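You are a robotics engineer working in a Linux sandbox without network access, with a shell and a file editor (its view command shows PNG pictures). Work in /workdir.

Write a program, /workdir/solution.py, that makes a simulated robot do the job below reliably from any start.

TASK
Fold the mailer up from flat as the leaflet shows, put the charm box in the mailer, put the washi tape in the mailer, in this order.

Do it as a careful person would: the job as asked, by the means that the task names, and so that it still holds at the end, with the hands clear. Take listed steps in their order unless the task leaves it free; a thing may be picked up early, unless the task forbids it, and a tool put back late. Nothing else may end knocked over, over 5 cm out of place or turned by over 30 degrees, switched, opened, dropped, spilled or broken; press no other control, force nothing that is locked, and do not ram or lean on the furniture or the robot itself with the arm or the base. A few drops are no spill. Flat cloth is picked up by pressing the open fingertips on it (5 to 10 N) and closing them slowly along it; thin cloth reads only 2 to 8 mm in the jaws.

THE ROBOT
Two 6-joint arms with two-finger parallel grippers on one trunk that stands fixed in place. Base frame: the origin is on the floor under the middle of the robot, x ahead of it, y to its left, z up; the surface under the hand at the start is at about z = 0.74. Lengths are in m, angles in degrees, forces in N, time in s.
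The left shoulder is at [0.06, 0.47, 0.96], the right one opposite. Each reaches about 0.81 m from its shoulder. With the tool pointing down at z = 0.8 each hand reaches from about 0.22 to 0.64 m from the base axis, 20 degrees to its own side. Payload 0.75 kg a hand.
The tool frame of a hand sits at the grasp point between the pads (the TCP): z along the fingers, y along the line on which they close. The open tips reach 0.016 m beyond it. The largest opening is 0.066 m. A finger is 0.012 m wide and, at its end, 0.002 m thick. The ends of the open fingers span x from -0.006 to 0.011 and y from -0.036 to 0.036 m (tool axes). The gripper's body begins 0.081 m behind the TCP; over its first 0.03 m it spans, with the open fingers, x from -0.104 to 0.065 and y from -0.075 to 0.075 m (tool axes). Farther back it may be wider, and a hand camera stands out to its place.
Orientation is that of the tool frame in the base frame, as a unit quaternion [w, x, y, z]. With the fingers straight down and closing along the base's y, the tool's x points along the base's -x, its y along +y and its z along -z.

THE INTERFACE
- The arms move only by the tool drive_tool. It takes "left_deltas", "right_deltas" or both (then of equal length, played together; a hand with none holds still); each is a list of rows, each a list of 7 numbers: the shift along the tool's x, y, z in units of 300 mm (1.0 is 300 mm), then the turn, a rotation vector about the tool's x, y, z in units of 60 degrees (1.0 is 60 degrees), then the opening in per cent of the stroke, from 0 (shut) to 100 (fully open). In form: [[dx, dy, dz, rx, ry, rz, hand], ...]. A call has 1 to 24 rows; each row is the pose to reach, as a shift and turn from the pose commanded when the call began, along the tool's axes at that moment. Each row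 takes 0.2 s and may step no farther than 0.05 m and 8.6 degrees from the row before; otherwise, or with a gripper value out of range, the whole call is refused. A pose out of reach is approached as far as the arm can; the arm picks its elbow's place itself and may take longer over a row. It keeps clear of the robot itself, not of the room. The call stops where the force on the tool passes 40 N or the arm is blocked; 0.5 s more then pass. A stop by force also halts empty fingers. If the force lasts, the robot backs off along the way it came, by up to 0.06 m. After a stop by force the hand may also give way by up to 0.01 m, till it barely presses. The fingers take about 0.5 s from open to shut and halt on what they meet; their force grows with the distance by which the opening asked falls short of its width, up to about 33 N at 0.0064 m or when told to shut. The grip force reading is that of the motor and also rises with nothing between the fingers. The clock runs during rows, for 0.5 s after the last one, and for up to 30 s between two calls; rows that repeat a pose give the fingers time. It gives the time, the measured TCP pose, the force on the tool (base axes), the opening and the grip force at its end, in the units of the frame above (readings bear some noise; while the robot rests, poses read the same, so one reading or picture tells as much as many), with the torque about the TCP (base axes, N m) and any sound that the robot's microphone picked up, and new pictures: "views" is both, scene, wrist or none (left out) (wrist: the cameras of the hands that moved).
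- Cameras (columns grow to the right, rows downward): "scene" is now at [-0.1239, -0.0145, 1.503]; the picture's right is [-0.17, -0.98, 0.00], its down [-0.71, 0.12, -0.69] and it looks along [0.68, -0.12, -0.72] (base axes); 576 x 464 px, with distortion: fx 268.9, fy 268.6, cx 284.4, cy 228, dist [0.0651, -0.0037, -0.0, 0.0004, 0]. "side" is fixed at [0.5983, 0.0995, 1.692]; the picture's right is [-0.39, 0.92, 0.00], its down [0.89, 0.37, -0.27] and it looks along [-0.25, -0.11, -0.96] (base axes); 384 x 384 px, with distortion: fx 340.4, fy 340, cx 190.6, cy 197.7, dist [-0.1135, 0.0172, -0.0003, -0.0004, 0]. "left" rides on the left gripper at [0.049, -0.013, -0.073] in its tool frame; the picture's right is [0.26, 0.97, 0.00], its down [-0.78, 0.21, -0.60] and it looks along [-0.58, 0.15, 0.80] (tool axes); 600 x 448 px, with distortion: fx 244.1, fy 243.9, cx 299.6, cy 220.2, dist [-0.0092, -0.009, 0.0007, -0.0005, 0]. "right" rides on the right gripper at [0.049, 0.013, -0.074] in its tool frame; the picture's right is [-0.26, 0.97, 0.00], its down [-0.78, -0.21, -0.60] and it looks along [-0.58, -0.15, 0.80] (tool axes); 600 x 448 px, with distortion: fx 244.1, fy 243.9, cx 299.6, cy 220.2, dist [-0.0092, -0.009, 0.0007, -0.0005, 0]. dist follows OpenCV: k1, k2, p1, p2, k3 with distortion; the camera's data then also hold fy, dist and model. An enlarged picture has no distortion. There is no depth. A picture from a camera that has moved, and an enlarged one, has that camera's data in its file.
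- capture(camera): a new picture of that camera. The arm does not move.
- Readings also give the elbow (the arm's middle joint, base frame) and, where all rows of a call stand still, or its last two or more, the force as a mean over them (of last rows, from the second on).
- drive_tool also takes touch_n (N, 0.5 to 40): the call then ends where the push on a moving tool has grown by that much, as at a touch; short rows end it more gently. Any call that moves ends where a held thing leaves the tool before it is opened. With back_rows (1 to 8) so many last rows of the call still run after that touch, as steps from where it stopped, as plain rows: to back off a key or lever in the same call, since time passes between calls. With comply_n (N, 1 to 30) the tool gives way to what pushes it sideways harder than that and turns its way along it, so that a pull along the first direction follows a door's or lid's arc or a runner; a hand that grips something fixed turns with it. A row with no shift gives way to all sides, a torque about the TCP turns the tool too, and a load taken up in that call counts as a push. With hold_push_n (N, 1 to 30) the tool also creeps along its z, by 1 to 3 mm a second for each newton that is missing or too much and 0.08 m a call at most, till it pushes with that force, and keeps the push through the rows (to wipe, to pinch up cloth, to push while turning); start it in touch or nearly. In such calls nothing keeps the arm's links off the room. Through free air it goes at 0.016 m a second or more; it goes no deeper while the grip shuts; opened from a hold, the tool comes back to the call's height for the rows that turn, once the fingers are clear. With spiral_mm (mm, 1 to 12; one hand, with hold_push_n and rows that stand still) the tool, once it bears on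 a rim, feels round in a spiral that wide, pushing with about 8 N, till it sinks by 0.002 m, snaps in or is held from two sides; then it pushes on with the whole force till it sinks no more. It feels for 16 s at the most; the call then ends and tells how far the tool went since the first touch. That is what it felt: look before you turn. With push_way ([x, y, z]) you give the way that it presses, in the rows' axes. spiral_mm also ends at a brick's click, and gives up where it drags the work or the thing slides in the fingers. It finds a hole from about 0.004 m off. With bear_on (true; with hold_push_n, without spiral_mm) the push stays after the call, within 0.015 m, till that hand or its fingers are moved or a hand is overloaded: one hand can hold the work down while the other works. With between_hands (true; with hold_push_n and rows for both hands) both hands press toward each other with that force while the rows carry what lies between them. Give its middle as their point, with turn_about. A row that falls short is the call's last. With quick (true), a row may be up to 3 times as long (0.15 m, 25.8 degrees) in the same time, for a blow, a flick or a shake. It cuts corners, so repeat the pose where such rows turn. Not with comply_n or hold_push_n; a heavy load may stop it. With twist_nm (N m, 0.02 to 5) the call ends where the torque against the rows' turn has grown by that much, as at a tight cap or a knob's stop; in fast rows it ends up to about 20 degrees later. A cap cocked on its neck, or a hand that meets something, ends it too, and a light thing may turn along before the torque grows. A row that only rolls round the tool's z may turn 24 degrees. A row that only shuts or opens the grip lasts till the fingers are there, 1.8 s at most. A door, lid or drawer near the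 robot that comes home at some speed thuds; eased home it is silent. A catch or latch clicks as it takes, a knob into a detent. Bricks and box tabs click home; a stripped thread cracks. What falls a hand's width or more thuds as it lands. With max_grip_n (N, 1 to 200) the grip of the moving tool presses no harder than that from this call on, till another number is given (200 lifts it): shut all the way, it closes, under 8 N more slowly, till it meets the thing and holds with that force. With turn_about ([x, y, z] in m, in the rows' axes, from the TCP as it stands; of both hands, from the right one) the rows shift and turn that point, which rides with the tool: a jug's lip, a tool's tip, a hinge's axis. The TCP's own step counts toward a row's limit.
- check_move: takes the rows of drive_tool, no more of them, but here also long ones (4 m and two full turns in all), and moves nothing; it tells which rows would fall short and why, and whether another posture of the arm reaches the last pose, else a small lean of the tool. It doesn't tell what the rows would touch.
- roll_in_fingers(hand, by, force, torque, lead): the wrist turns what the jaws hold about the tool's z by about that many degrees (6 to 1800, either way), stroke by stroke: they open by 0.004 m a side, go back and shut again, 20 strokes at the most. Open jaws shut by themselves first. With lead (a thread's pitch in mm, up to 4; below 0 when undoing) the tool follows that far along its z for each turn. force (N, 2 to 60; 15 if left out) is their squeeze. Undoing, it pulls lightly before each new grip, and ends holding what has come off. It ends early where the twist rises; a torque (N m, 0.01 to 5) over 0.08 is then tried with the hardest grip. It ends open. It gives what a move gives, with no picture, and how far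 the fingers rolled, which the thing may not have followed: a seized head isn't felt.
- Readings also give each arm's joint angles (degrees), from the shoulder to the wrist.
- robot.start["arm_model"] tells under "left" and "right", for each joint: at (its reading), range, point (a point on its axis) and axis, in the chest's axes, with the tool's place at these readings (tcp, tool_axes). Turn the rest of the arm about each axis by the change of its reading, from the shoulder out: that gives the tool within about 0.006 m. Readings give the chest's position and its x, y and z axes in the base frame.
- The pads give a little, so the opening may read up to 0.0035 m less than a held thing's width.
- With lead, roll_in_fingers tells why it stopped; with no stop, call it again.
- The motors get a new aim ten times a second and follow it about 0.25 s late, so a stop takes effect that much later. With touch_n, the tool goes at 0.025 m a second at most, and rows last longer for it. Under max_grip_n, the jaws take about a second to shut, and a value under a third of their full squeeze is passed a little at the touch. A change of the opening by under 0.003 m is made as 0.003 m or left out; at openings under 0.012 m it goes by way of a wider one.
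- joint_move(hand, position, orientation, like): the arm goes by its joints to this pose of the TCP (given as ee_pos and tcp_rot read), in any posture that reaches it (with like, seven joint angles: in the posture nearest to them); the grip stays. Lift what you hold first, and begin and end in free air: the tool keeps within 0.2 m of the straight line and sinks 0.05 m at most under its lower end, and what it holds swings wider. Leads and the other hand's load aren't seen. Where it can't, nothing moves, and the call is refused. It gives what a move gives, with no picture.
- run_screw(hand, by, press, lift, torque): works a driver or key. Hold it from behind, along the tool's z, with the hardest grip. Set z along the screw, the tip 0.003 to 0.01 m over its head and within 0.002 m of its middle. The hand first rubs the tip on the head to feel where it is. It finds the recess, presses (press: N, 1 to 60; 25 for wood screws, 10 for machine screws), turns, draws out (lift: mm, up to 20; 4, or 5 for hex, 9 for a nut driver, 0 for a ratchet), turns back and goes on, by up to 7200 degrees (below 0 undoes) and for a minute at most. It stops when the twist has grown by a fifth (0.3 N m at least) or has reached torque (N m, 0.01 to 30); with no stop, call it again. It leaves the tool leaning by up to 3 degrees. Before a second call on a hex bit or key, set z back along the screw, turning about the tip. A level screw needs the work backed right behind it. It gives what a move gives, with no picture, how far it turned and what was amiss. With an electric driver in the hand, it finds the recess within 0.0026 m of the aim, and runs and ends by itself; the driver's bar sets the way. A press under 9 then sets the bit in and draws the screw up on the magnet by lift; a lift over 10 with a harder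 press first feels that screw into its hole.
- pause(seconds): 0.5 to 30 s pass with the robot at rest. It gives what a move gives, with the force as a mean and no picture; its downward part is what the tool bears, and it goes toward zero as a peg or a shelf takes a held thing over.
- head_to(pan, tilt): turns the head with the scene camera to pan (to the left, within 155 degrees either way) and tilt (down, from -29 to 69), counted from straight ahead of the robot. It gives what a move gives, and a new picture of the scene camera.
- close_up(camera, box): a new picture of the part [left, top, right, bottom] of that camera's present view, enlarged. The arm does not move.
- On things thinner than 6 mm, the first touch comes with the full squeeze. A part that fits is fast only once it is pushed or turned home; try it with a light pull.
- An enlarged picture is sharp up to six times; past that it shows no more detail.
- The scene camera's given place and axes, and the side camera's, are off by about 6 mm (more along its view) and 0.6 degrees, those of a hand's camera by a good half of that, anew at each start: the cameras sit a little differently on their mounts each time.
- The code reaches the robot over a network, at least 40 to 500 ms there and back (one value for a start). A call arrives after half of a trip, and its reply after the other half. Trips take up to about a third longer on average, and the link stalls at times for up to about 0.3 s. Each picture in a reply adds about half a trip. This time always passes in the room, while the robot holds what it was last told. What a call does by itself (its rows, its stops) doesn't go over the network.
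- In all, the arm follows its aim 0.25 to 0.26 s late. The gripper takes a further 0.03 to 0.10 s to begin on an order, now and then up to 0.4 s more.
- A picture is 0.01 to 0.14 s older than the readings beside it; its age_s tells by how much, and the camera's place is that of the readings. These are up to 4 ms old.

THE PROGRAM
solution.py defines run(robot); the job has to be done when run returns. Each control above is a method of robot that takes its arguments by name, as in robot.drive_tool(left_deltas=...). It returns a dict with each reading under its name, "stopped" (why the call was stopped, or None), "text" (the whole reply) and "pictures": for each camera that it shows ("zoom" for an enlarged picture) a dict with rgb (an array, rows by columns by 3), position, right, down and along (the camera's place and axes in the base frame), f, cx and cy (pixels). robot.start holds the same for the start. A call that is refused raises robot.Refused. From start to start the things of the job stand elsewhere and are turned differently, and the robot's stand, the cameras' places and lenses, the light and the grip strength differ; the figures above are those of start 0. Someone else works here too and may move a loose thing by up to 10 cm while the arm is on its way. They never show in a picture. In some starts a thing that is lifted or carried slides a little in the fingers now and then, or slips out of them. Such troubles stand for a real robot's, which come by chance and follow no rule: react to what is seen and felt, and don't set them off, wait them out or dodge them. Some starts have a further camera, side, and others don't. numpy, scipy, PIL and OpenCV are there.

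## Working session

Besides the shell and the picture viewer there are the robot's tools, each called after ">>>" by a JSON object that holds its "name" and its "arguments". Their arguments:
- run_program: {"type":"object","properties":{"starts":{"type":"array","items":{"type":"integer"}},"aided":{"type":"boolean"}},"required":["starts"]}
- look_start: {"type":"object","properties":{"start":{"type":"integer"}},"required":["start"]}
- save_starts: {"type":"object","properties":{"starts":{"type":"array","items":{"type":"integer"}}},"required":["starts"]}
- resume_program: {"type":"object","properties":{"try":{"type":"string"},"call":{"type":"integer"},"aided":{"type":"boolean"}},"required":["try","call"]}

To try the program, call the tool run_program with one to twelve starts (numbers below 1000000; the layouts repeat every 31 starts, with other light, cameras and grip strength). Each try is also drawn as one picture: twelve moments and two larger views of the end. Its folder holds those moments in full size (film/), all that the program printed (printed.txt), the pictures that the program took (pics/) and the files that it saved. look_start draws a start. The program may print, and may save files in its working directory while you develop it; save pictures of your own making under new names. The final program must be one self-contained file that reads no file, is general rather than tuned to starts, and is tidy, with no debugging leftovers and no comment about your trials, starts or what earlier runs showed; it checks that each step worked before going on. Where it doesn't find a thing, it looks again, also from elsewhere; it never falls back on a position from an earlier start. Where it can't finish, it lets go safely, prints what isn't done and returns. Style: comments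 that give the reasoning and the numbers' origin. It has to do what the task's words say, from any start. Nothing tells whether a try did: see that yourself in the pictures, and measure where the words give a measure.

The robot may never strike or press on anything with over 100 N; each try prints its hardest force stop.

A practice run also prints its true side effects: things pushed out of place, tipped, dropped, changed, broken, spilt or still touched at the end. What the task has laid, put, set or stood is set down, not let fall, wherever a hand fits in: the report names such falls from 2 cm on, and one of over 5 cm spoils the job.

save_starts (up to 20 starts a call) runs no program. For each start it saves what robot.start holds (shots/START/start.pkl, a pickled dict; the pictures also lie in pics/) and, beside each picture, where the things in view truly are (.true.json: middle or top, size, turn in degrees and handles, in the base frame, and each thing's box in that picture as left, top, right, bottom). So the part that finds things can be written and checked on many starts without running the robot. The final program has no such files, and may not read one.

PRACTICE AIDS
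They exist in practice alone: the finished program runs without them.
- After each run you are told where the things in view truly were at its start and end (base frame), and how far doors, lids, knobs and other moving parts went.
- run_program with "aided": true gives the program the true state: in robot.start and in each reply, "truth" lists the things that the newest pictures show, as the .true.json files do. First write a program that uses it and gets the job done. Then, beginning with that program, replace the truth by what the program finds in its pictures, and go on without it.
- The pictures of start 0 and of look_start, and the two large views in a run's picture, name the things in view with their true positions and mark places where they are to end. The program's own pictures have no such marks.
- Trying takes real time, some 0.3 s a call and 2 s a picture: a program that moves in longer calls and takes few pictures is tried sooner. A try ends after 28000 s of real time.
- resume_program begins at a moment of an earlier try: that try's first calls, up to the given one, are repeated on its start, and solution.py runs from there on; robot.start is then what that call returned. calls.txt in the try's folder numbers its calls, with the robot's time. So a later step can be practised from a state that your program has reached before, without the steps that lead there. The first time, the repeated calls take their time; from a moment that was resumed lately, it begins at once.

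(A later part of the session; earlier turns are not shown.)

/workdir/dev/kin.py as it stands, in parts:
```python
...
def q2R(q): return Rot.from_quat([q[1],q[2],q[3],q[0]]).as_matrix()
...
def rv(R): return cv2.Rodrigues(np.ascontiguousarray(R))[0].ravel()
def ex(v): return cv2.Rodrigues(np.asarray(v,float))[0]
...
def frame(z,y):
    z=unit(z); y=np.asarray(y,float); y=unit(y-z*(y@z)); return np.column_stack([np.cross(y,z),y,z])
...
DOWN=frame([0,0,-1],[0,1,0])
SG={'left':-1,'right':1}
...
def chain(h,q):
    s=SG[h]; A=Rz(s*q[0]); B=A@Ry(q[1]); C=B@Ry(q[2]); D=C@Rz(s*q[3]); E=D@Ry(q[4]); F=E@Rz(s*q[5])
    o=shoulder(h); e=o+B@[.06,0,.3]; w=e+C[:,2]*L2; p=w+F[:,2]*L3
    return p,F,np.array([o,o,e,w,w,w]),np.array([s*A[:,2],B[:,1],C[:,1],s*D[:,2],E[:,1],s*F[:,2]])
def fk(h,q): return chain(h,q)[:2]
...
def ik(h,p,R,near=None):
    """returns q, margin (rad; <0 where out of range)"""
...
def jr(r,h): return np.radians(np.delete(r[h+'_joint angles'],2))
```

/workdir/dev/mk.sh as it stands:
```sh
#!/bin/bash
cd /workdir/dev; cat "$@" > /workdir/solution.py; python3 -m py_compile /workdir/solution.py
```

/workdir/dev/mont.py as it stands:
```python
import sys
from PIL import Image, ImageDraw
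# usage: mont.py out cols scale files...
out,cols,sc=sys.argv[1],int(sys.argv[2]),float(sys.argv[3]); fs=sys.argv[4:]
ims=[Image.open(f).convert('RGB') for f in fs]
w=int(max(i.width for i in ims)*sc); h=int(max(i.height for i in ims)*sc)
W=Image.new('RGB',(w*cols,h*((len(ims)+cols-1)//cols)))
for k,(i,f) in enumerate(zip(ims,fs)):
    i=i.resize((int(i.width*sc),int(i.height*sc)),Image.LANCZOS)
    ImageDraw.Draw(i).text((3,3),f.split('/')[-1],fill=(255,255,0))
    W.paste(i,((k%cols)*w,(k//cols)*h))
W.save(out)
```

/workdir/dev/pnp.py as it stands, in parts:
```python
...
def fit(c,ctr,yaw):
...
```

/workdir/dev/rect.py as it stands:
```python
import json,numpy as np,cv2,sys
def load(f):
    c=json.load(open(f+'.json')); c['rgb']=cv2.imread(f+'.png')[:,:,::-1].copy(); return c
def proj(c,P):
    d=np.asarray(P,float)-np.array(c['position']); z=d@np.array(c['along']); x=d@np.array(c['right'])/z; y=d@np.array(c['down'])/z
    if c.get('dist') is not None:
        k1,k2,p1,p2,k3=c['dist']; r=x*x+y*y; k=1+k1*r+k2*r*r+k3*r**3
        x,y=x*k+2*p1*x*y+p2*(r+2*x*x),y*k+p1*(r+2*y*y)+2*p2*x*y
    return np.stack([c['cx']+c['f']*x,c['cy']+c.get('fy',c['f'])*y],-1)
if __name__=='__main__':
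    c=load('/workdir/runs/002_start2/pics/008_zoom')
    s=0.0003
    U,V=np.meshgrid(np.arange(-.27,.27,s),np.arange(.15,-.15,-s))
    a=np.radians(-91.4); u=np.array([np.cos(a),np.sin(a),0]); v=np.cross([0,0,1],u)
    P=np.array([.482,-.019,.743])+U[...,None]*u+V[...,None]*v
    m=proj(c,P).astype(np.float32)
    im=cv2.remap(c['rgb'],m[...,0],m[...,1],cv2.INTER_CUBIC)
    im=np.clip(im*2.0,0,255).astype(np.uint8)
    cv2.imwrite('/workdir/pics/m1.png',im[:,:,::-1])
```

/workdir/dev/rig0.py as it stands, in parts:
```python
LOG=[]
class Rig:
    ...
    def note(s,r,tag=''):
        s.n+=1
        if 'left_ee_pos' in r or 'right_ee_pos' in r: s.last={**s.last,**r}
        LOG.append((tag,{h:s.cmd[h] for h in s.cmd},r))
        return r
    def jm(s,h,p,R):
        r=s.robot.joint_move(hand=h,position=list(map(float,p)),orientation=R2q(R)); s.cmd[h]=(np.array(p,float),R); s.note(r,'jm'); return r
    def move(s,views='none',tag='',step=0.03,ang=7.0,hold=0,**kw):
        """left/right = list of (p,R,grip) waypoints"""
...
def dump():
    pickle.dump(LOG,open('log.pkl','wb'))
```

>>> {"name": "run_program", "arguments": {"starts": [2,3,7], "aided": true}}

```text
start 2: the program ran to its end; ended at 139 s after 50 calls; force stops 0; side effects: none; picture: runs/004_start2/film.png
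truly, at the start (base frame, m): mailer middle [0.482, -0.019, 0.741], turned -91.0 degrees; charm box middle [0.616, 0.357, 0.753], turned 58.0 degrees; mailer inside top [0.486, -0.019, 0.743], turned -91.0 degrees; washi tape middle [0.471, -0.331, 0.75], turned 118.0 degrees; mailer right front ear middle [0.382, -0.151, 0.741], turned to 0.0 degrees (shut 90.0, open 0.0); mailer right outer wall middle [0.479, -0.159, 0.741], turned to 0.0 degrees (shut 90.0, open 0.0); mailer right wall top middle [0.478, -0.193, 0.741], turned to 0.0 degrees (shut 90.0, open 0.0); mailer front wall middle [0.384, -0.016, 0.741], turned to 0.0 degrees (shut 90.0, open 0.0); mailer right inner wall middle [0.477, -0.228, 0.741], turned to 0.0 degrees (shut 90.0, open 0.0); mailer right back ear middle [0.576, -0.156, 0.741], turned to 0.0 degrees (shut 90.0, open 0.0); sequin pot middle [0.58, -0.33, 0.759], turned -90.0 degrees; mailer left front ear middle [0.389, 0.119, 0.741], turned to 0.0 degrees (shut 90.0, open 0.0); mailer back wall middle [0.581, -0.021, 0.741], turned to 0.0 degrees (shut 90.0, open 0.0)
truly, at the end (base frame, m): mailer middle [0.482, -0.019, 0.741], turned -91.0 degrees; charm box middle [0.616, 0.357, 0.753], turned 58.0 degrees; mailer inside top [0.486, -0.019, 0.743], turned -91.0 degrees; washi tape middle [0.471, -0.331, 0.75], turned 118.0 degrees; sequin pot middle [0.58, -0.33, 0.759], turned -90.0 degrees; mailer right inner wall middle [0.477, -0.228, 0.741], turned to 0.0 degrees (shut 90.0, open 0.0); mailer right wall top middle [0.478, -0.193, 0.741], turned to 0.0 degrees (shut 90.0, open 0.0); mailer right front ear middle [0.382, -0.151, 0.741], turned to 0.0 degrees (shut 90.0, open 0.0); mailer left inner wall middle [0.488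, 0.19, 0.741], turned to 0.0 degrees (shut 90.0, open 0.0); mailer right outer wall middle [0.479, -0.159, 0.741], turned to 0.0 degrees (shut 90.0, open 0.0); mailer left wall top middle [0.487, 0.156, 0.741], turned to 0.0 degrees (shut 90.0, open 0.0); mailer left front ear middle [0.389, 0.119, 0.741], turned to 0.0 degrees (shut 90.0, open 0.0); mailer left outer wall middle [0.486, 0.121, 0.741], turned to 0.0 degrees (shut 90.0, open 0.0)
truly, parts that move: mailer right front ear turns from 90 (shut) to 0 (open) degrees: 0 at the start, 0 to 0 on the way, 0 at the end; mailer right outer wall turns from 90 (shut) to 0 (open) degrees: 0 at the start, 0 to 0 on the way, 0 at the end; mailer right wall top turns from 90 (shut) to 0 (open) degrees: 0 at the start, 0 to 0 on the way, 0 at the end; mailer front wall turns from 90 (shut) to 0 (open) degrees: 0 at the start, 0 to 0 on the way, 0 at the end; mailer right inner wall turns from 90 (shut) to 0 (open) degrees: 0 at the start, 0 to 0 on the way, 0 at the end; mailer right back ear turns from 90 (shut) to 0 (open) degrees: 0 at the start, 0 to 0 on the way, 0 at the end; mailer left front ear turns from 90 (shut) to 0 (open) degrees: 0 at the start, 0 to 0 on the way, 0 at the end; mailer back wall turns from 90 (shut) to 0 (open) degrees: 0 at the start, 0 to 0 on the way, 0 at the end
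t=85.2 p=[ 0.3668 -0.114   0.8437] err(mm)=[-2.5 -6.6 -8.3] rot=[-0.8  1.1 -0.5] F=[-3.5, -4.1, -0.1] gap=0.0661 stop=None 
#33 cal right t=87.6 p=[ 0.3745 -0.0957  0.8486] err(mm)=[-2.2 -6.  -8.6] rot=[-0.9  1.1 -0.9] F=[-5.2, -5.0, 0.6] gap=0.0661 stop=None 
#34 cal right t=91.9 p=[ 0.4179 -0.1468  0.8347] err(mm)=[ -5.1   0.1 -14.5] rot=[-0.9  1.1  0.9] F=[4.5, 3.5, -3.5] gap=0.0661 stop=None 
#35 cal right t=94.6 p=[ 0.4477 -0.0794  0.8556] err(mm)=[ -4.2  -4.6 -10. ] rot=[-0.9  1.4 -0.5] F=[-6.3, -6.0, -0.8] gap=0.0661 stop=None 
#36 cal right t=98.3 p=[ 0.4091 -0.0935  0.8612] err(mm)=[ -1.1  -4.3 -17.5] rot=[-1.2  1.3 -0.1] F=[5.5, 5.5, -1.7] gap=0.0661 stop=None 
#37 cal right t=102.0 p=[ 0.451  -0.1093  0.8407] err(mm)=[ -6.8  -2.3 -10.1] rot=[-0.9  1.1  0.1] F=[-5.2, -3.7, 1.6] gap=0.0661 stop=None 
#38 cal right t=103.8 p=[ 0.3815 -0.1033  0.8401] err(mm)=[ -4.8  -6.  -16.6] rot=[-1.1  1.9  0.1] F=[-2.6, -2.5, -0.8] gap=0.0661 stop=None 
#39 cal right t=106.8 p=[ 0.4872 -0.1053  0.831 ] err(mm)=[ -6.4  -2.4 -12.2] rot=[-0.8  1.2 -0.2] F=[-9.0, -6.1, 0.5] gap=0.0661 stop=None 
#40 cal right t=108.6 p=[ 0.3462 -0.0596  0.8271] err(mm)=[  0.8  -7.6 -18.4] rot=[-2.   1.3 -0.2] F=[3.7, 5.1, -2.5] gap=0.0661 stop=None 
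#41 cal right t=113.3 p=[ 0.3771 -0.1346  0.8575] err(mm)=[ -0.2  -3.3 -11.4] rot=[-1.2  1.   0.1] F=[3.1, 2.4, -4.1] gap=0.0661 stop=None 
#42 cal right t=117.6 p=[ 0.4743 -0.1594  0.841 ] err(mm)=[ -2.3  -5.3 -10.1] rot=[-0.8  1.5 -1. ] F=[-7.7, -5.1, 0.4] gap=0.0661 stop=None 
#43 cal right t=119.7 p=[ 0.4877 -0.1673  0.8308] err(mm)=[ -5.2  -1.6 -19.6] rot=[-1.3  2.   0.4] F=[5.6, 4.4, -2.9] gap=0.0661 stop=None 
#44 cal right t=122.6 p=[ 0.3636 -0.109   0.8414] err(mm)=[ -1.9  -5.2 -15.3] rot=[-1.3  1.2  0.1] F=[5.5, 4.5, -1.8] gap=0.0661 stop=None 
#45 cal right t=125.5 p=[ 0.3914 -0.2074  0.8718] err(mm)=[-6.1  0.5 -6.5] rot=[-0.7  1.1 -0.2] F=[-5.9, -1.3, 1.3] gap=0.0661 stop=None 
#46 cal right t=127.8 p=[ 0.3689 -0.0392  0.8247] err(mm)=[-3. -6. -9.] rot=[-0.8  0.9  0.2] F=[-5.2, -6.6, -0.6] gap=0.0661 stop=None 
#47 cal right t=132.1 p=[ 0.4282 -0.0493  0.8352] err(mm)=[ -1.8  -4.6 -21. ] rot=[-1.7  1.7 -0.1] F=[5.8, 5.2, -2.1] gap=0.0661 stop=None 
#48 cal right t=134.2 p=[ 0.4611 -0.1174  0.8499] err(mm)=[ -4.2  -1.6 -19.5] rot=[-1.2  2.  -0.2] F=[5.5, 5.5, -3.2] gap=0.0661 stop=None 
#49 cal right t=136.5 p=[ 0.4922 -0.081   0.8666] err(mm)=[ -1.9  -7.6 -12.7] rot=[-1.3  1.2  0.1] F=[-4.9, -4.7, 0.0] gap=0.0661 stop=None

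start 3: the program ran to its end; ended at 116 s after 50 calls; force stops 0; side effects: none; picture: runs/004_start3/film.png
truly, at the start (base frame, m): mailer middle [0.448, -0.043, 0.741], turned -94.0 degrees; charm box middle [0.389, 0.324, 0.753], turned 138.0 degrees; mailer inside top [0.452, -0.044, 0.743], turned -94.0 degrees; washi tape middle [0.384, -0.335, 0.75], turned -81.0 degrees; mailer right front ear middle [0.342, -0.171, 0.741], turned to 0.0 degrees (shut 90.0, open 0.0); mailer right wall top middle [0.436, -0.218, 0.741], turned to 0.0 degrees (shut 90.0, open 0.0); mailer right outer wall middle [0.438, -0.183, 0.741], turned to 0.0 degrees (shut 90.0, open 0.0); mailer right inner wall middle [0.433, -0.252, 0.741], turned to 0.0 degrees (shut 90.0, open 0.0); mailer left front ear middle [0.362, 0.098, 0.741], turned to 0.0 degrees (shut 90.0, open 0.0); mailer front wall middle [0.351, -0.036, 0.741], turned to 0.0 degrees (shut 90.0, open 0.0); mailer right back ear middle [0.535, -0.185, 0.741], turned to 0.0 degrees (shut 90.0, open 0.0); sequin pot middle [0.53, -0.33, 0.759], turned -90.0 degrees; mailer left outer wall middle [0.459, 0.096, 0.741], turned to 0.0 degrees (shut 90.0, open 0.0); mailer left wall top middle [0.461, 0.131, 0.741], turned to 0.0 degrees (shut 90.0, open 0.0); mailer left inner wall middle [0.464, 0.165, 0.741], turned to 0.0 degrees (shut 90.0, open 0.0); mailer back wall middle [0.546, -0.051, 0.741], turned to 0.0 degrees (shut 90.0, open 0.0)
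truly, at the end (base frame, m): mailer middle [0.448, -0.043, 0.741], turned -94.0 degrees; charm box middle [0.389, 0.324, 0.753], turned 138.0 degrees; mailer inside top [0.452, -0.044, 0.743], turned -94.0 degrees; washi tape middle [0.384, -0.335, 0.75], turned -81.0 degrees; sequin pot middle [0.53, -0.33, 0.759], turned -90.0 degrees; mailer right inner wall middle [0.433, -0.252, 0.741], turned to 0.0 degrees (shut 90.0, open 0.0); mailer right wall top middle [0.436, -0.218, 0.741], turned to 0.0 degrees (shut 90.0, open 0.0); mailer right front ear middle [0.342, -0.171, 0.741], turned to 0.0 degrees (shut 90.0, open 0.0); mailer right outer wall middle [0.438, -0.183, 0.741], turned to 0.0 degrees (shut 90.0, open 0.0); mailer left inner wall middle [0.464, 0.165, 0.741], turned to 0.0 degrees (shut 90.0, open 0.0); mailer right back ear middle [0.535, -0.185, 0.741], turned to 0.0 degrees (shut 90.0, open 0.0); mailer left wall top middle [0.461, 0.131, 0.741], turned to 0.0 degrees (shut 90.0, open 0.0); mailer left front ear middle [0.362, 0.098, 0.741], turned to 0.0 degrees (shut 90.0, open 0.0)
truly, parts that move: mailer right front ear turns from 90 (shut) to 0 (open) degrees: 0 at the start, 0 to 0 on the way, 0 at the end; mailer right wall top turns from 90 (shut) to 0 (open) degrees: 0 at the start, 0 to 0 on the way, 0 at the end; mailer right outer wall turns from 90 (shut) to 0 (open) degrees: 0 at the start, 0 to 0 on the way, 0 at the end; mailer right inner wall turns from 90 (shut) to 0 (open) degrees: 0 at the start, 0 to 0 on the way, 0 at the end; mailer left front ear turns from 90 (shut) to 0 (open) degrees: 0 at the start, 0 to 0 on the way, 0 at the end; mailer front wall turns from 90 (shut) to 0 (open) degrees: 0 at the start,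 0 to 0 on the way, 0 at the end; mailer right back ear turns from 90 (shut) to 0 (open) degrees: 0 at the start, 0 to 0 on the way, 0 at the end; mailer left outer wall turns from 90 (shut) to 0 (open) degrees: 0 at the start, 0 to 0 on the way, 0 at the end
5] gap=0.066 stop=None 
#32 cal right t=70.6 p=[ 0.332  -0.1367  0.8456] err(mm)=[-3.3 -5.3 -6.4] rot=[-0.7  0.9 -0.6] F=[-2.6, -2.7, 0.7] gap=0.066 stop=None 
#33 cal right t=72.6 p=[ 0.3404 -0.1194  0.8508] err(mm)=[-2.3 -5.7 -6.4] rot=[-0.8  1.1 -0.8] F=[-4.2, -4.1, 0.4] gap=0.066 stop=None 
#34 cal right t=76.4 p=[ 0.3837 -0.1711  0.8382] err(mm)=[ -5.3  -0.2 -11. ] rot=[-1.   1.   0.9] F=[3.8, 2.5, -3.2] gap=0.066 stop=None 
#35 cal right t=78.7 p=[ 0.4149 -0.1043  0.8578] err(mm)=[-3.  -5.5 -7.8] rot=[-0.8  0.9 -0.4] F=[-4.3, -4.4, 0.5] gap=0.066 stop=None 
#36 cal right t=81.9 p=[ 0.3752 -0.1168  0.864 ] err(mm)=[ -1.   -3.6 -14.7] rot=[-1.2  1.   0.1] F=[4.4, 4.9, -1.4] gap=0.066 stop=None 
#37 cal right t=85.1 p=[ 0.4169 -0.1332  0.8414] err(mm)=[-6.9 -2.2 -9.4] rot=[-1.   1.1  0.2] F=[-4.8, -2.3, 1.1] gap=0.066 stop=None 
#38 cal right t=86.7 p=[ 0.3461 -0.1265  0.8446] err(mm)=[ -6.2  -5.2 -12.1] rot=[-1.2  1.2  0. ] F=[-1.6, -2.6, -0.7] gap=0.066 stop=None 
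#39 cal right t=89.2 p=[ 0.4531 -0.1293  0.8361] err(mm)=[-6.5 -2.4 -7.1] rot=[-0.7  1.  -0.1] F=[-5.8, -4.3, 0.0] gap=0.066 stop=None 
#40 cal right t=90.6 p=[ 0.3093 -0.0793  0.8343] err(mm)=[ -2.1  -3.3 -11.2] rot=[-1.8  1.1  0.2] F=[2.5, 4.2, -1.9] gap=0.066 stop=None 
#41 cal right t=94.8 p=[ 0.3427 -0.1586  0.8591] err(mm)=[-0.6 -3.3 -9.8] rot=[-1.3  0.4  0.2] F=[3.8, 2.0, -3.7] gap=0.066 stop=None 
#42 cal right t=98.7 p=[ 0.4378 -0.1819  0.843 ] err(mm)=[-4.8 -3.8 -8.1] rot=[-0.7  1.4 -0.7] F=[-6.1, -3.8, 1.1] gap=0.066 stop=None 
#43 cal right t=100.3 p=[ 0.4535 -0.1907  0.8356] err(mm)=[ -5.4  -1.  -14.8] rot=[-1.2  1.9  0.4] F=[5.5, 3.8, -2.3] gap=0.066 stop=None 
#44 cal right t=102.7 p=[ 0.3287 -0.1329  0.8452] err(mm)=[ -2.8  -5.1 -11.5] rot=[-1.3  1.1  0.1] F=[3.4, 2.8, -2.6] gap=0.066 stop=None 
#45 cal right t=105.2 p=[ 0.3583 -0.2328  0.871 ] err(mm)=[-5.2 -0.9 -7.3] rot=[-0.3  0.9 -0.3] F=[-4.2, -0.6, 1.2] gap=0.066 stop=None 
#46 cal right t=107.0 p=[ 0.3317 -0.0626  0.8243] err(mm)=[-6.2 -5.4 -9.4] rot=[-0.6  0.9  0. ] F=[-4.4, -4.2, 0.4] gap=0.066 stop=None 
#47 cal right t=110.8 p=[ 0.3939 -0.0734  0.8379] err(mm)=[ -2.1  -4.7 -18.3] rot=[-1.4  1.5  0. ] F=[4.5, 4.0, -2.9] gap=0.066 stop=None 
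#48 cal right t=112.5 p=[ 0.4265 -0.1402  0.8537] err(mm)=[ -4.8  -0.4 -15.7] rot=[-1.   1.8 -0.1] F=[5.6, 4.5, -2.0] gap=0.066 stop=None 
#49 cal right t=114.0 p=[ 0.4564 -0.1027  0.8687] err(mm)=[ -3.7  -5.3 -10.6] rot=[-1.   0.9  0.1] F=[-4.2, -3.8, -0.4] gap=0.066 stop=None

start 7: the program ran to its end; ended at 120 s after 50 calls; force stops 0; side effects: none; picture: runs/004_start7/film.png
truly, at the start (base frame, m): mailer middle [0.391, 0.027, 0.741], turned -96.0 degrees; charm box middle [0.479, 0.331, 0.753], turned -153.0 degrees; mailer inside top [0.394, 0.026, 0.743], turned -96.0 degrees; washi tape middle [0.432, -0.339, 0.75], turned -108.0 degrees; mailer left outer wall middle [0.405, 0.166, 0.741], turned to 0.0 degrees (shut 90.0, open 0.0); mailer left wall top middle [0.409, 0.2, 0.741], turned to 0.0 degrees (shut 90.0, open 0.0); mailer left inner wall middle [0.413, 0.235, 0.741], turned to 0.0 degrees (shut 90.0, open 0.0); mailer left front ear middle [0.309, 0.171, 0.741], turned to 0.0 degrees (shut 90.0, open 0.0); mailer left back ear middle [0.501, 0.15, 0.741], turned to 0.0 degrees (shut 90.0, open 0.0); mailer right wall top middle [0.372, -0.147, 0.741], turned to 0.0 degrees (shut 90.0, open 0.0); mailer right outer wall middle [0.376, -0.113, 0.741], turned to 0.0 degrees (shut 90.0, open 0.0); mailer front wall middle [0.293, 0.037, 0.741], turned to 0.0 degrees (shut 90.0, open 0.0); mailer right inner wall middle [0.368, -0.181, 0.741], turned to 0.0 degrees (shut 90.0, open 0.0); mailer right front ear middle [0.28, -0.097, 0.741], turned to 0.0 degrees (shut 90.0, open 0.0); mailer back wall middle [0.488, 0.016, 0.741], turned to 0.0 degrees (shut 90.0, open 0.0); mailer right back ear middle [0.472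, -0.118, 0.741], turned to 0.0 degrees (shut 90.0, open 0.0)
truly, at the end (base frame, m): mailer middle [0.391, 0.027, 0.741], turned -96.0 degrees; charm box middle [0.479, 0.331, 0.753], turned -153.0 degrees; mailer inside top [0.394, 0.026, 0.743], turned -96.0 degrees; washi tape middle [0.432, -0.339, 0.75], turned -108.0 degrees; mailer left inner wall middle [0.413, 0.235, 0.741], turned to 0.0 degrees (shut 90.0, open 0.0); sequin pot middle [0.53, -0.28, 0.759], turned -90.0 degrees; mailer left wall top middle [0.409, 0.2, 0.741], turned to 0.0 degrees (shut 90.0, open 0.0); mailer right inner wall middle [0.368, -0.181, 0.741], turned to 0.0 degrees (shut 90.0, open 0.0); mailer left front ear middle [0.309, 0.171, 0.741], turned to 0.0 degrees (shut 90.0, open 0.0); mailer left outer wall middle [0.405, 0.166, 0.741], turned to 0.0 degrees (shut 90.0, open 0.0); mailer right wall top middle [0.372, -0.147, 0.741], turned to 0.0 degrees (shut 90.0, open 0.0); mailer right outer wall middle [0.376, -0.113, 0.741], turned to 0.0 degrees (shut 90.0, open 0.0); mailer left back ear middle [0.501, 0.15, 0.741], turned to 0.0 degrees (shut 90.0, open 0.0); mailer right front ear middle [0.28, -0.097, 0.741], turned to 0.0 degrees (shut 90.0, open 0.0); mailer right back ear middle [0.472, -0.118, 0.741], turned to 0.0 degrees (shut 90.0, open 0.0)
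truly, parts that move: mailer left outer wall turns from 90 (shut) to 0 (open) degrees: 0 at the start, 0 to 0 on the way, 0 at the end; mailer left wall top turns from 90 (shut) to 0 (open) degrees: 0 at the start, 0 to 0 on the way, 0 at the end; mailer left inner wall turns from 90 (shut) to 0 (open) degrees: 0 at the start, 0 to 0 on the way, 0 at the end; mailer left front ear turns from 90 (shut) to 0 (open) degrees: 0 at the start, 0 to 0 on the way, 0 at the end; mailer left back ear turns from 90 (shut) to 0 (open) degrees: 0 at the start, 0 to 0 on the way, 0 at the end; mailer right wall top turns from 90 (shut) to 0 (open) degrees: 0 at the start, 0 to 0 on the way, 0 at the end; mailer right outer wall turns from 90 (shut) to 0 (open) degrees: 0 at the start, 0 to 0 on the way, 0 at the end; mailer front wall turns from 90 (shut) to 0 (open) degrees: 0 at the start, 0 to 0 on the way, 0 at the end
gap=0.066 stop=None 
#32 cal right t=75.6 p=[ 0.2805 -0.0485  0.8484] err(mm)=[-5.2 -4.8 -8.8] rot=[-1.   0.8 -0.1] F=[-4.2, -5.1, 0.7] gap=0.066 stop=None 
#33 cal right t=79.6 p=[ 0.3284 -0.1026  0.8365] err(mm)=[ -3.6  -1.7 -12.7] rot=[-1.   1.2  0.3] F=[2.5, 2.4, -3.2] gap=0.066 stop=None 
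#34 cal right t=81.9 p=[ 0.358  -0.0361  0.8552] err(mm)=[ -2.9  -7.3 -10.4] rot=[-0.8  1.1 -0.8] F=[-4.0, -5.4, -0.1] gap=0.066 stop=None 
#35 cal right t=85.2 p=[ 0.3196 -0.0475  0.8622] err(mm)=[  0.4  -4.3 -16.5] rot=[-1.9  1.1  0.1] F=[3.2, 4.8, -1.8] gap=0.066 stop=None 
#36 cal right t=88.3 p=[ 0.3609 -0.0659  0.8414] err(mm)=[-5.9 -4.9 -9.4] rot=[-1.1  1.  -0.1] F=[-4.4, -3.7, 0.9] gap=0.066 stop=None 
#37 cal right t=89.8 p=[ 0.2919 -0.0562  0.8488] err(mm)=[-3.4 -4.9 -7.9] rot=[-1.1  0.7  0. ] F=[-3.8, -5.4, 0.5] gap=0.066 stop=None 
#38 cal right t=92.3 p=[ 0.3963 -0.0619  0.8329] err(mm)=[ -6.3  -5.  -10.3] rot=[-1.1  1.  -0.3] F=[-5.9, -6.2, 0.6] gap=0.066 stop=None 
#39 cal right t=93.7 p=[ 0.2545 -0.0113  0.831 ] err(mm)=[  0.1  -5.3 -14.5] rot=[-1.9  1.  -0.1] F=[2.8, 6.8, -2.9] gap=0.066 stop=None 
#40 cal right t=95.4 p=[ 0.3837 -0.1129  0.8422] err(mm)=[-1.9 -4.8 -8.9] rot=[-0.7  0.8  0. ] F=[-4.9, -4.6, 0.5] gap=0.066 stop=None 
#41 cal right t=97.1 p=[ 0.3975 -0.1214  0.8363] err(mm)=[ -4.4  -1.7 -14.1] rot=[-1.7  1.5  0.3] F=[4.2, 4.9, -1.2] gap=0.066 stop=None 
#42 cal right t=99.6 p=[ 0.2732 -0.0617  0.8434] err(mm)=[ -1.3  -3.9 -13.3] rot=[-1.5  0.8 -0.1] F=[2.0, 2.9, -2.1] gap=0.066 stop=None 
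#43 cal right t=102.1 p=[0.279  0.0048 0.824 ] err(mm)=[-1.9 -8.  -9.7] rot=[-1.2  0.6 -0.8] F=[-3.7, -7.7, 0.1] gap=0.066 stop=None 
#44 cal right t=106.0 p=[ 0.3382 -0.0032  0.8372] err(mm)=[ -0.8  -4.5 -19. ] rot=[-1.8  1.   0.1] F=[3.8, 6.2, -1.8] gap=0.066 stop=None 
#45 cal right t=107.6 p=[ 0.3697 -0.0706  0.8522] err(mm)=[ -4.6  -0.8 -17.2] rot=[-1.3  1.5 -0.2] F=[3.7, 4.3, -1.4] gap=0.066 stop=None 
#46 cal right t=109.3 p=[ 0.3964 -0.0318  0.8671] err(mm)=[ -6.7  -4.4 -12.2] rot=[-1.4  0.8  0.7] F=[-4.5, -5.6, -0.2] gap=0.066 stop=None 
#47 cal right t=111.2 p=[ 0.3863 -0.0446  0.8545] err(mm)=[ -4.4  -4.2 -10. ] rot=[-0.9  0.9 -0.3] F=[-4.4, -5.0, -0.1] gap=0.066 stop=None 
#48 cal right t=113.3 p=[0.2907 0.0162 0.8502] err(mm)=[ -0.5  -3.8 -18.3] rot=[-2.   0.8  0.3] F=[4.3, 4.7, -3.0] gap=0.066 stop=None 
#49 cal right t=118.0 p=[0.3101 0.005  0.8436] err(mm)=[  0.   -5.4 -18.9] rot=[-1.9  1.1 -0.8] F=[2.7, 7.3, -1.8] gap=0.066 stop=None
```

```bash
ls /workdir/runs
```

```text
002_start2
003_start2
004_start2
004_start3
004_start7
```

```bash
cd /workdir/dev; cat > cal1.py <<'E'
from pnp import *
from kin import *
out={}
for st in(2,3,7):
    L=pickle.load(open(f'../runs/004_start{st}/log.pkl','rb'))
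    A=[];B=[]
    for tag,cmd,r in L:
        for t in r.get('truth',[]):
            if 'pivot' in t: 
                n=t['name']; su=1 if 'right' in n else -1 if 'left' in n else 0; sv=1 if 'back' in n else -1 if 'front' in n else 0
                uv={'ear':(.1348,.0967),'outer wall':(.14,0),'inner wall':(.2092,0),'top':(.1748,0),'k wall':(0,.0981),'t wall':(0,.0981)}
                for k in uv:
                    if n.endswith(k): A.append(complex(uv[k][0]*su,uv[k][1]*sv)); B.append(complex(*t['centre'][:2]))
            if t['name']=='mailer': yaw0=t['yaw']
    A,i=np.unique(A,return_index=True); B=np.array(B)[i]
    w=np.sum((B-B.mean())*np.conj(A-A.mean())); w/=abs(w); c=B.mean()-w*A.mean(); yaw=np.degrees(np.angle(w)); print(st,c,yaw,yaw0)
    rec=[]; prev=None
    for tag,cmd,r in L:
        for k,p in r.get('pictures',{}).items():
            if k in SG and tag=='cal':
                x,m,n=fit(p,np.array([c.real,c.imag,.743]),yaw)
                R0=np.array([p['right'],p['down'],p['along']]).T
                rec.append(dict(h=k,x=x,m=m,n=n,cp=p['position'],cR=R0,p=np.array(r[k+'_ee_pos']),R=q2R(r[k+'_tcp_rot']),q=jr(r,k),cmd=cmd[k],F=r[k+'_force']))
    out[st]=rec
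pickle.dump(out,open('cal1.pkl','wb'))
E
time python3 cal1.py
cat > cal2.py <<'E'
from kin import *
from scipy.optimize import least_squares
out=pickle.load(open('cal1.pkl','rb'))
for st in out:
  for h in SG:
    rec=[r for r in out[st] if r['h']==h and r['m']<.8 and r['n']>400]
    for r in rec:
        r['q']=ik(h,r['p'],r['R'],r['q'])[0]
        r['tp']=r['cp']+r['x'][:3]; r['tR']=ex(r['x'][3:])@r['cR']
        r['mp']=r['R'].T@(r['cp']-r['p']); r['mR']=r['R'].T@r['cR']
    def res(x):
        o=[]
        for r in rec:
            p,R=fk(h,r['q']+x[:6])
            cp=p+R@(r['mp']+x[6:9]); cR=R@ex(x[9:12])@r['mR']
            o.append(np.r_[(cp-r['tp'])*1000,np.degrees(rv(cR@r['tR'].T))*2])
        return np.r_[np.ravel(o),x[6:9]/.003,x[9:]/.006]
    x=least_squares(res,np.zeros(12),loss='soft_l1',f_scale=2).x
    R=res(x)[:-6].reshape(-1,6)/[1,1,1,2,2,2]
    print(st,h,len(rec),'off',np.round(np.degrees(x[:6]),1),'cam',np.round(x[6:9]*1000,1),np.round(np.degrees(x[9:]),1),'rms',np.round(R.std(0),1))
    if st==2:
      for r in rec:
        Rt=r['tR']@(ex(x[9:12])@r['mR']).T; pt=r['tp']-Rt@(r['mp']+x[6:9])
        q=ik(h,pt,Rt,r['q'])[0]; qc=ik(h,*r['cmd'],r['q'])[0]
        print('   q',np.round(np.degrees(r['q'])),'true-read',np.round(np.degrees(q-r['q']),1),'read-cmd',np.round(np.degrees(r['q']-qc),1))
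E
python3 cal2.py
```

```text
2 (0.4825-0.018666666666666665j) -91.48026131844354 -91.0
3 (0.4485-0.0435j) -94.22525565691464 -94.0
7 (0.39049999999999996+0.02658333333333334j) -96.13416588188784 -96.0
2 left 22 off [ 2.1 -0.4  0.6 -3.6 -2.3  1.1] cam [-1.6 -1.5  5.5] [ 0.3 -0.7  0. ] rms [1.1 1.7 0.7 0.2 0.2 0.3]
   q [ 23.  28. 109.  64.  44. -40.] true-read [ 2.1 -0.5  0.7 -3.2 -2.4  0.3] read-cmd [-0.3  0.6  0.6 -0.9  0.1  0.6]
   q [35. 30. 94. 28. 56.  1.] true-read [ 2.2 -0.4  0.6 -3.5 -2.6  1. ] read-cmd [-0.3  0.6  0.7  0.4  0.  -0.3]
   q [ 33.  50.  53.  15.  79. 121.] true-read [ 1.9 -1.   1.9 -3.4 -3.   0.9] read-cmd [ 0.4  0.8  0.7 -0.2 -0.  -0.2]
   q [ 49.  36.  88.  27.  22. 108.] true-read [ 2.1 -0.4  1.  -2.7 -3.   0.1] read-cmd [ 0.1  2.  -0.2 -1.   1.   1.2]
   q [47. 36. 80. 11. 41. 89.] true-read [ 2.2 -0.7  1.5 -3.8 -3.4  1.2] read-cmd [ 0.3  1.   1.   0.3 -0.1  0.4]
   q [ 33.  27. 105.  61.  48. -12.] true-read [ 2.  -0.2  0.6 -2.8 -2.4 -0.4] read-cmd [ 0.3  2.  -0.3 -0.1 -0.6  0.1]
   q [ 48.  44.  65. -17.  58. 137.] true-read [ 2.3 -1.1  2.3 -4.3 -3.4  2.1] read-cmd [-0.3  0.2  2.   0.3 -0.6  0. ]
   q [37. 27. 95. 12. 43.  4.] true-read [ 2.5 -0.5  0.9 -4.4 -2.9  2.1] read-cmd [ 0.4  1.8  0.1 -0.3 -0.3  0.8]
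   q [53. 37. 80. 10. 53. 62.] true-read [ 2.1 -0.2  0.4 -3.7 -2.4  1.1] read-cmd [-0.3  0.7  1.3  0.1 -0.4 -0.6]
   q [29. 31. 94. 44. 31. 76.] true-read [ 1.8 -0.2  0.4 -2.8 -1.8  0.1] read-cmd [-0.1  1.6  0.6  0.3  0.1 -1.2]
   q [ 37.  43.  72.  25.  59. -46.] true-read [ 2.1 -0.8  1.5 -3.8 -3.1  1. ] read-cmd [-0.4  0.7  0.5 -0.1  0.5  0.5]
   q [31. 53. 57. 42. 65. 59.] true-read [ 1.9 -1.   1.9 -3.3 -2.8  0. ] read-cmd [ 0.3  0.8  0.1 -0.6  0.4 -0.3]
   q [ 39.  33.  86.  10.  50. 119.] true-read [ 2.3 -0.7  1.3 -3.8 -3.2  1.5] read-cmd [-0.5  1.8  0.6  0.6 -0.5 -1.1]
   q [ 31.  49.  69.  49.  65. -30.] true-read [ 1.9 -0.7  1.5 -3.3 -2.7  0.1] read-cmd [ 0.4  0.4  1.5  0.  -0.4 -0.1]
   q [ 39.  28. 101.  22.  38.  19.] true-read [ 2.3 -0.3  0.3 -4.  -2.2  1.8] read-cmd [-0.   2.  -0.2  0.4 -0.2 -0.4]
   q [ 61.  28.  98. -32.  29. 105.] true-read [ 2.3  0.1 -0.  -4.5 -1.7  2.6] read-cmd [-0.4  0.2  1.3  1.5 -0.6 -1.7]
   q [ 47.  31.  96.  32.  40. -22.] true-read [ 2.1 -0.1  0.2 -3.7 -2.4  1.2] read-cmd [ 0.3  0.3  1.2 -0.1 -0.2  0.7]
   q [ 36.  39.  80.  26.  68. -56.] true-read [ 2.1 -0.4  0.5 -3.8 -2.3  1.2] read-cmd [ 0.   0.3  1.6  0.  -0.6  0.3]
   q [ 40.  45.  67.  -2.  60. -38.] true-read [ 2.2 -0.8  1.4 -4.1 -2.5  1.8] read-cmd [-0.2  0.5  1.   0.2  0.4 -0.3]
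   q [ 24.  38.  87.  42.  63. -63.] true-read [ 2.2 -0.8  1.2 -3.8 -3.   0.5] read-cmd [ 0.3  2.2 -0.4 -0.7 -0.2  0.7]
   q [ 45.  26. 101.  19.  36.  46.] true-read [ 2.3 -0.2  0.5 -3.9 -2.7  1.5] read-cmd [-0.1  1.5  1.4  0.1 -0.3 -0.4]
   q [ 70.  39.  84. -48.  48.   4.] true-read [ 2.  -0.8  1.3 -4.3 -2.1  2.3] read-cmd [-0.4  0.5  0.4  0.9  0.2 -0.2]
2 right 22 off [-0.9  0.5 -1.   1.6  1.9 -0.8] cam [ 1.3 -2.4 -1.1] [-0.1 -0.2  0. ] rms [1.1 1.2 0.9 0.2 0.2 0.1]
   q [ 41.  24.  95.  12.  55. -27.] true-read [-0.7  0.4 -0.8  1.4  1.6 -0.7] read-cmd [-0.2 -0.   1.2 -0.3  0.2  0.6]
   q [ 35.  44.  69.  42.  58. -10.] true-read [-0.9  0.4 -1.2  1.4  2.2 -0.5] read-cmd [ 0.4  0.9  0.6 -0.4 -0.1 -0.2]
   q [ 49.  27. 100.  16.  31.  29.] true-read [-1.   0.5 -1.   1.7  1.9 -1.1] read-cmd [ 0.1  2.  -0.2  0.4  0.2 -0.2]
   q [ 31.  18. 127.  87.  28.  -9.] true-read [-0.6  0.6 -1.1  1.5  1.4 -0.6] read-cmd [ 0.3  1.5  0.1 -0.  -0.3 -0.5]
   q [ 42.  22. 109.  36.  32. -20.] true-read [-1.   0.5 -1.   2.   2.  -1. ] read-cmd [-0.4  0.4  0.9  0.2  0.  -0.1]
   q [ 41.  32.  88.  25.  58. -61.] true-read [-1.2  0.6 -1.1  1.9  2.4 -1.3] read-cmd [-0.4  0.4  1.   0.1 -0.2  0.5]
   q [ 28.  27. 111.  72.  38.   8.] true-read [-0.7  0.5 -1.3  0.8  1.8  0.1] read-cmd [ 0.3  1.8 -0.1 -0.3  0.1 -0.5]
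   q [43. 41. 67.  7. 66. 33.] true-read [-0.8  0.3 -0.6  1.5  1.5 -0.7] read-cmd [-0.2  0.4  1.1  0.3  0.   0.3]
   q [ 50.  28.  90. -12.  46. 148.] true-read [-0.9  0.5 -0.8  1.4  1.7 -0.8] read-cmd [-0.3  1.7  0.5  0.3 -0.5 -0.3]
   q [33. 34. 89. 38. 46.  6.] true-read [-0.7  0.5 -1.3  1.1  2.1 -0.1] read-cmd [ 0.3  0.4  1.1 -0.1 -0.3  0.1]
   q [46. 33. 85.  8. 60. 58.] true-read [-0.8  0.7 -1.6  1.4  2.3 -0.7] read-cmd [-0.3  1.4  1.1  0.7 -0.2 -0.7]
   q [ 40.  52.  51.   1.  79. -15.] true-read [-1.   1.2 -2.5  1.9  2.8 -1.1] read-cmd [ 0.2  0.3  1.8  0.1 -0.6  0.3]
   q [ 50.  29.  99.  21.  35. -39.] true-read [-1.4  0.4 -0.9  2.5  2.1 -2.3] read-cmd [-0.6  2.   0.  -0.4  0.3  0. ]
   q [ 44.  16. 131. 159.  20. -42.] true-read [-0.8  0.8 -0.7  2.   2.2 -1.5] read-cmd [-0.4  1.4 -0.1 -0.9 -0.2  0.4]
   q [ 35.  45.  62.   6.  80. -14.] true-read [-0.6  0.6 -1.5  1.5  2.1 -0.5] read-cmd [-0.4  0.8  0.5  0.3  0.2  0.5]
   q [ 30.  33.  91.  22.  41. -57.] true-read [-0.9  0.8 -1.5  1.8  2.5 -0.9] read-cmd [ 0.1  2.1 -0.  -0.2  0.3 -0.1]
   q [ 50.  21. 110.  -0.  25.  50.] true-read [-0.9  0.6 -1.1  1.7  1.9 -0.9] read-cmd [-0.3  1.6  0.4  0.6 -0.3 -0.9]
   q [ 18.  24. 108.  56.  63. -78.] true-read [-0.7  0.5 -1.   1.7  1.8 -0.4] read-cmd [ 0.5  0.3  1.  -0.  -0.6  0.5]
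   q [ 50.  49.  59.  12.  79. -18.] true-read [-1.2  0.5 -1.3  1.8  2.3 -1.2] read-cmd [-0.2  0.1  1.6  0.2 -0.5 -0.6]
   q [46. 35. 86. 15. 37. 92.] true-read [-0.9  0.4 -0.9  1.6  1.8 -1. ] read-cmd [-0.2  2.2 -0.1  0.   0.4 -0.1]
   q [40. 31. 88.  6. 42. 62.] true-read [-0.6  0.6 -1.2  1.1  2.1 -0.1] read-cmd [0.1 2.1 0.  0.2 0.2 0.3]
   q [40. 39. 71.  8. 52. 98.] true-read [-1.   1.2 -2.4  1.7  3.2 -0.9] read-cmd [-0.5  0.6  1.   0.   0.2 -0.5]
3 left 22 off [ 0.8 -0.9  1.3 -1.1 -2.2 -0.6] cam [-2.   0.2  0.6] [ 0.4 -0.4 -0. ] rms [0.8 1.4 0.8 0.1 0.2 0.2]
3 right 6 off [-0.2 -1.6  2.5  3.9 -5.3  1.9] cam [ 3.3 -0.1 -1.8] [ 0.  -0.3  0. ] rms [0.8 1.5 0.6 0.3 0.4 0.4]
7 left 15 off [-1.1  0.3 -1.1  2.5  2.7 -5.4] cam [-0.1 -2.8  0.4] [-0.2 -0.1  0. ] rms [1.1 1.5 0.5 0.2 0.4 0.2]
7 right 16 off [-0.5  1.3 -1.5 -0.3  2.7 -1.7] cam [-0.1 -1.9  3.5] [-0.1 -0.2  0. ] rms [0.8 1.4 0.9 0.1 0.2 0.2]
real	0m50.380s
user	0m50.014s
sys	0m0.367s
```

```bash
cd /workdir/dev; cat > cal3.py <<'E'
from kin import *
from scipy.optimize import least_squares
def grav(h,q):
    p,F,o,a=chain(h,q); e,w=o[2],o[3]
    pts=[(0.8,(o[0]+e)/2+0*e,2),(0.9,(e+w)/2,3),(0.9,w+F[:,2]*.07,6)]
    t=np.zeros(6)
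    for m,c,n in pts:
        for i in range(n): t[i]+=np.cross(c-o[i],[0,0,-9.81*m])@a[i]
    return t
for st in(2,3,7):
  L=pickle.load(open(f'../runs/004_start{st}/log.pkl','rb'))
  for h in SG:
    seq=[];prev=None;q=None
    for tag,cmd,r in L[1:]:
        if h+'_ee_pos' not in r: continue
        if tag=='cal' and h in r['pictures']:
            p0,R0=prev; p,R=cmd[h]; path=[]
            for k in np.linspace(0,1,15):
                q=ik(h,p0+(p-p0)*k,R0@ex(rv(R0.T@R)*k),q)[0]; path.append(q)
            qr=ik(h,np.array(r[h+'_ee_pos']),q2R(r[h+'_tcp_rot']),q)[0]
            seq.append((qlast,np.array(path),np.array([grav(h,x) for x in path]),qr))
        prev=cmd[h]; q=jr(r,h); qlast=q
    def res(x):
        o=[]
        for q0,path,G,qr in seq:
            q=q0.copy()
            for c,g in zip(path,G): q=np.clip(q,c+x[:6]*g-np.abs(x[6:]),c+x[:6]*g+np.abs(x[6:]))
            o.append(np.degrees(q-qr))
        return np.r_[np.ravel(o),x[:6]]
    x=least_squares(res,np.r_[np.zeros(6),np.ones(6)*.005],loss='soft_l1',f_scale=.2).x
    print(st,h,'sag deg/Nm',np.round(np.degrees(x[:6]),3),'fric',np.round(np.degrees(x[6:]),2),'rms',np.round(res(x)[:-6].reshape(-1,6).std(0),2))
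print(grav(h,q))
E
python3 cal3.py
cat > e3.py <<'E'
def run(robot):
    g=Rig(robot); LOG.append(('start',None,robot.start))
    g.note(robot.head_to(pan=0,tilt=50))
    g.jm('right',[0.33,-0.45,1.0],DOWN)
    for y in([.77,0,.64],[.64,0,-.77]):
        g.jm('left',[0.25,0.0,1.06],frame([0,-1,0],y))
        for o in(100,0):
            g.move(left=[(None,None,o)],hold=2,views='wrist')
            g.note(robot.close_up(camera='scene',box=[180,176,310,280]),'zoom')
    dump()
E
./mk.sh kin.py rig0.py e3.py
```

```text
2 left sag deg/Nm [0.    0.144 0.152 0.91  0.086 0.   ] fric [0.27 0.76 0.57 0.3  0.27 0.46] rms [0.15 0.2  0.38 0.37 0.31 0.45]
2 right sag deg/Nm [0.    0.15  0.153 0.345 0.736 0.   ] fric [0.3  0.8  0.5  0.25 0.16 0.35] rms [0.14 0.22 0.28 0.22 0.24 0.28]
3 left sag deg/Nm [0.    0.137 0.18  0.911 0.573 0.   ] fric [0.2  0.82 0.47 0.3  0.16 0.46] rms [0.15 0.25 0.3  0.4  0.29 0.43]
3 right sag deg/Nm [0.    0.125 0.178 0.851 0.271 0.   ] fric [0.17 0.71 0.51 0.34 0.19 0.33] rms [0.15 0.22 0.3  0.35 0.28 0.31]
7 left sag deg/Nm [0.    0.14  0.162 0.07  0.626 0.   ] fric [0.2  0.61 0.46 0.2  0.22 0.24] rms [0.11 0.16 0.13 0.25 0.18 0.33]
7 right sag deg/Nm [0.    0.142 0.159 0.679 0.729 0.   ] fric [0.2  0.78 0.65 0.17 0.28 0.34] rms [0.15 0.2  0.32 0.3  0.24 0.24]
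[ 0.      3.4867  3.8541  0.0031 -0.0076  0.    ]
```

>>> {"name": "run_program", "arguments": {"starts": [2]}}

```text
start 2: the program ran to its end; ended at 22 s after 12 calls; force stops 0; side effects: none; picture: runs/005_start2/film.png
truly, at the start (base frame, m): mailer middle [0.482, -0.019, 0.741], turned -91.0 degrees; charm box middle [0.616, 0.357, 0.753], turned 58.0 degrees; mailer inside top [0.486, -0.019, 0.743], turned -91.0 degrees; washi tape middle [0.471, -0.331, 0.75], turned 118.0 degrees; mailer right front ear middle [0.382, -0.151, 0.741], turned to 0.0 degrees (shut 90.0, open 0.0); mailer right outer wall middle [0.479, -0.159, 0.741], turned to 0.0 degrees (shut 90.0, open 0.0); mailer right wall top middle [0.478, -0.193, 0.741], turned to 0.0 degrees (shut 90.0, open 0.0); mailer front wall middle [0.384, -0.016, 0.741], turned to 0.0 degrees (shut 90.0, open 0.0); mailer right inner wall middle [0.477, -0.228, 0.741], turned to 0.0 degrees (shut 90.0, open 0.0); mailer right back ear middle [0.576, -0.156, 0.741], turned to 0.0 degrees (shut 90.0, open 0.0); sequin pot middle [0.58, -0.33, 0.759], turned -90.0 degrees; mailer left front ear middle [0.389, 0.119, 0.741], turned to 0.0 degrees (shut 90.0, open 0.0); mailer back wall middle [0.581, -0.021, 0.741], turned to 0.0 degrees (shut 90.0, open 0.0)
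truly, at the end (base frame, m): mailer middle [0.482, -0.019, 0.741], turned -91.0 degrees; charm box middle [0.616, 0.357, 0.753], turned 58.0 degrees; mailer inside top [0.486, -0.019, 0.743], turned -91.0 degrees; washi tape middle [0.471, -0.331, 0.75], turned 118.0 degrees; mailer front wall middle [0.384, -0.016, 0.741], turned to 0.0 degrees (shut 90.0, open 0.0); mailer left front ear middle [0.389, 0.119, 0.741], turned to 0.0 degrees (shut 90.0, open 0.0); sequin pot middle [0.58, -0.33, 0.759], turned -90.0 degrees; mailer right front ear middle [0.382, -0.151, 0.741], turned to 0.0 degrees (shut 90.0, open 0.0); mailer right inner wall middle [0.477, -0.228, 0.741], turned to 0.0 degrees (shut 90.0, open 0.0); mailer right wall top middle [0.478, -0.193, 0.741], turned to 0.0 degrees (shut 90.0, open 0.0); mailer right outer wall middle [0.479, -0.159, 0.741], turned to 0.0 degrees (shut 90.0, open 0.0); mailer left outer wall middle [0.486, 0.121, 0.741], turned to 0.0 degrees (shut 90.0, open 0.0); mailer left wall top middle [0.487, 0.156, 0.741], turned to 0.0 degrees (shut 90.0, open 0.0); mailer left inner wall middle [0.488, 0.19, 0.741], turned to 0.0 degrees (shut 90.0, open 0.0)
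truly, parts that move: mailer right front ear turns from 90 (shut) to 0 (open) degrees: 0 at the start, 0 to 0 on the way, 0 at the end; mailer right outer wall turns from 90 (shut) to 0 (open) degrees: 0 at the start, 0 to 0 on the way, 0 at the end; mailer right wall top turns from 90 (shut) to 0 (open) degrees: 0 at the start, 0 to 0 on the way, 0 at the end; mailer front wall turns from 90 (shut) to 0 (open) degrees: 0 at the start, 0 to 0 on the way, 0 at the end; mailer right inner wall turns from 90 (shut) to 0 (open) degrees: 0 at the start, 0 to 0 on the way, 0 at the end; mailer right back ear turns from 90 (shut) to 0 (open) degrees: 0 at the start, 0 to 0 on the way, 0 at the end; mailer left front ear turns from 90 (shut) to 0 (open) degrees: 0 at the start, 0 to 0 on the way, 0 at the end; mailer back wall turns from 90 (shut) to 0 (open) degrees: 0 at the start, 0 to 0 on the way, 0 at the end
UNREACHABLE left [0.25 0.   1.06] [ 54.8957   7.3859 121.8607 131.9885  50.6862 175.4106]
#4  left t=8.8 p=[0.2513 0.0007 1.0547] err(mm)=[ 1.3  0.7 -5.3] rot=[ 0.7 -0.2  0.1] F=[1.2, -0.6, 1.6] gap=0.0661 stop=None 
UNREACHABLE left [0.25 0.   1.06] [ 54.8957   7.3859 121.8607 131.9885  50.6862 175.4106]
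#6  left t=11.5 p=[0.2523 0.0006 1.0538] err(mm)=[ 2.3  0.6 -6.2] rot=[0.8 0.4 0.4] F=[0.5, -0.7, 1.3] gap=0.0 stop=None 
#9  left t=18.7 p=[0.2505 0.0007 1.0514] err(mm)=[ 0.5  0.7 -8.6] rot=[1.2 0.6 0.1] F=[0.1, -0.2, 0.4] gap=0.0657 stop=None 
#11  left t=21.4 p=[0.2508 0.0005 1.0508] err(mm)=[ 0.8  0.5 -9.2] rot=[1.3 0.7 0.1] F=[0.5, -0.2, 0.1] gap=0.0 stop=None
```

```bash
cd /workdir/runs/005_start2/pics; python3 /workdir/dev/mont.py /workdir/pics/m1.png 2 1.3 *zoom.png; cat $(ls *zoom.json | head -1)
```

```text
{"position": [-0.1262, -0.0001, 1.4976], "right": [-0.0014, -1.0, 0.0], "down": [-0.7666, 0.0011, -0.6421], "along": [0.6421, -0.0009, -0.7666], "f": 1259.6, "cx": 460.8, "cy": 230.3, "age_s": 0.038}
```

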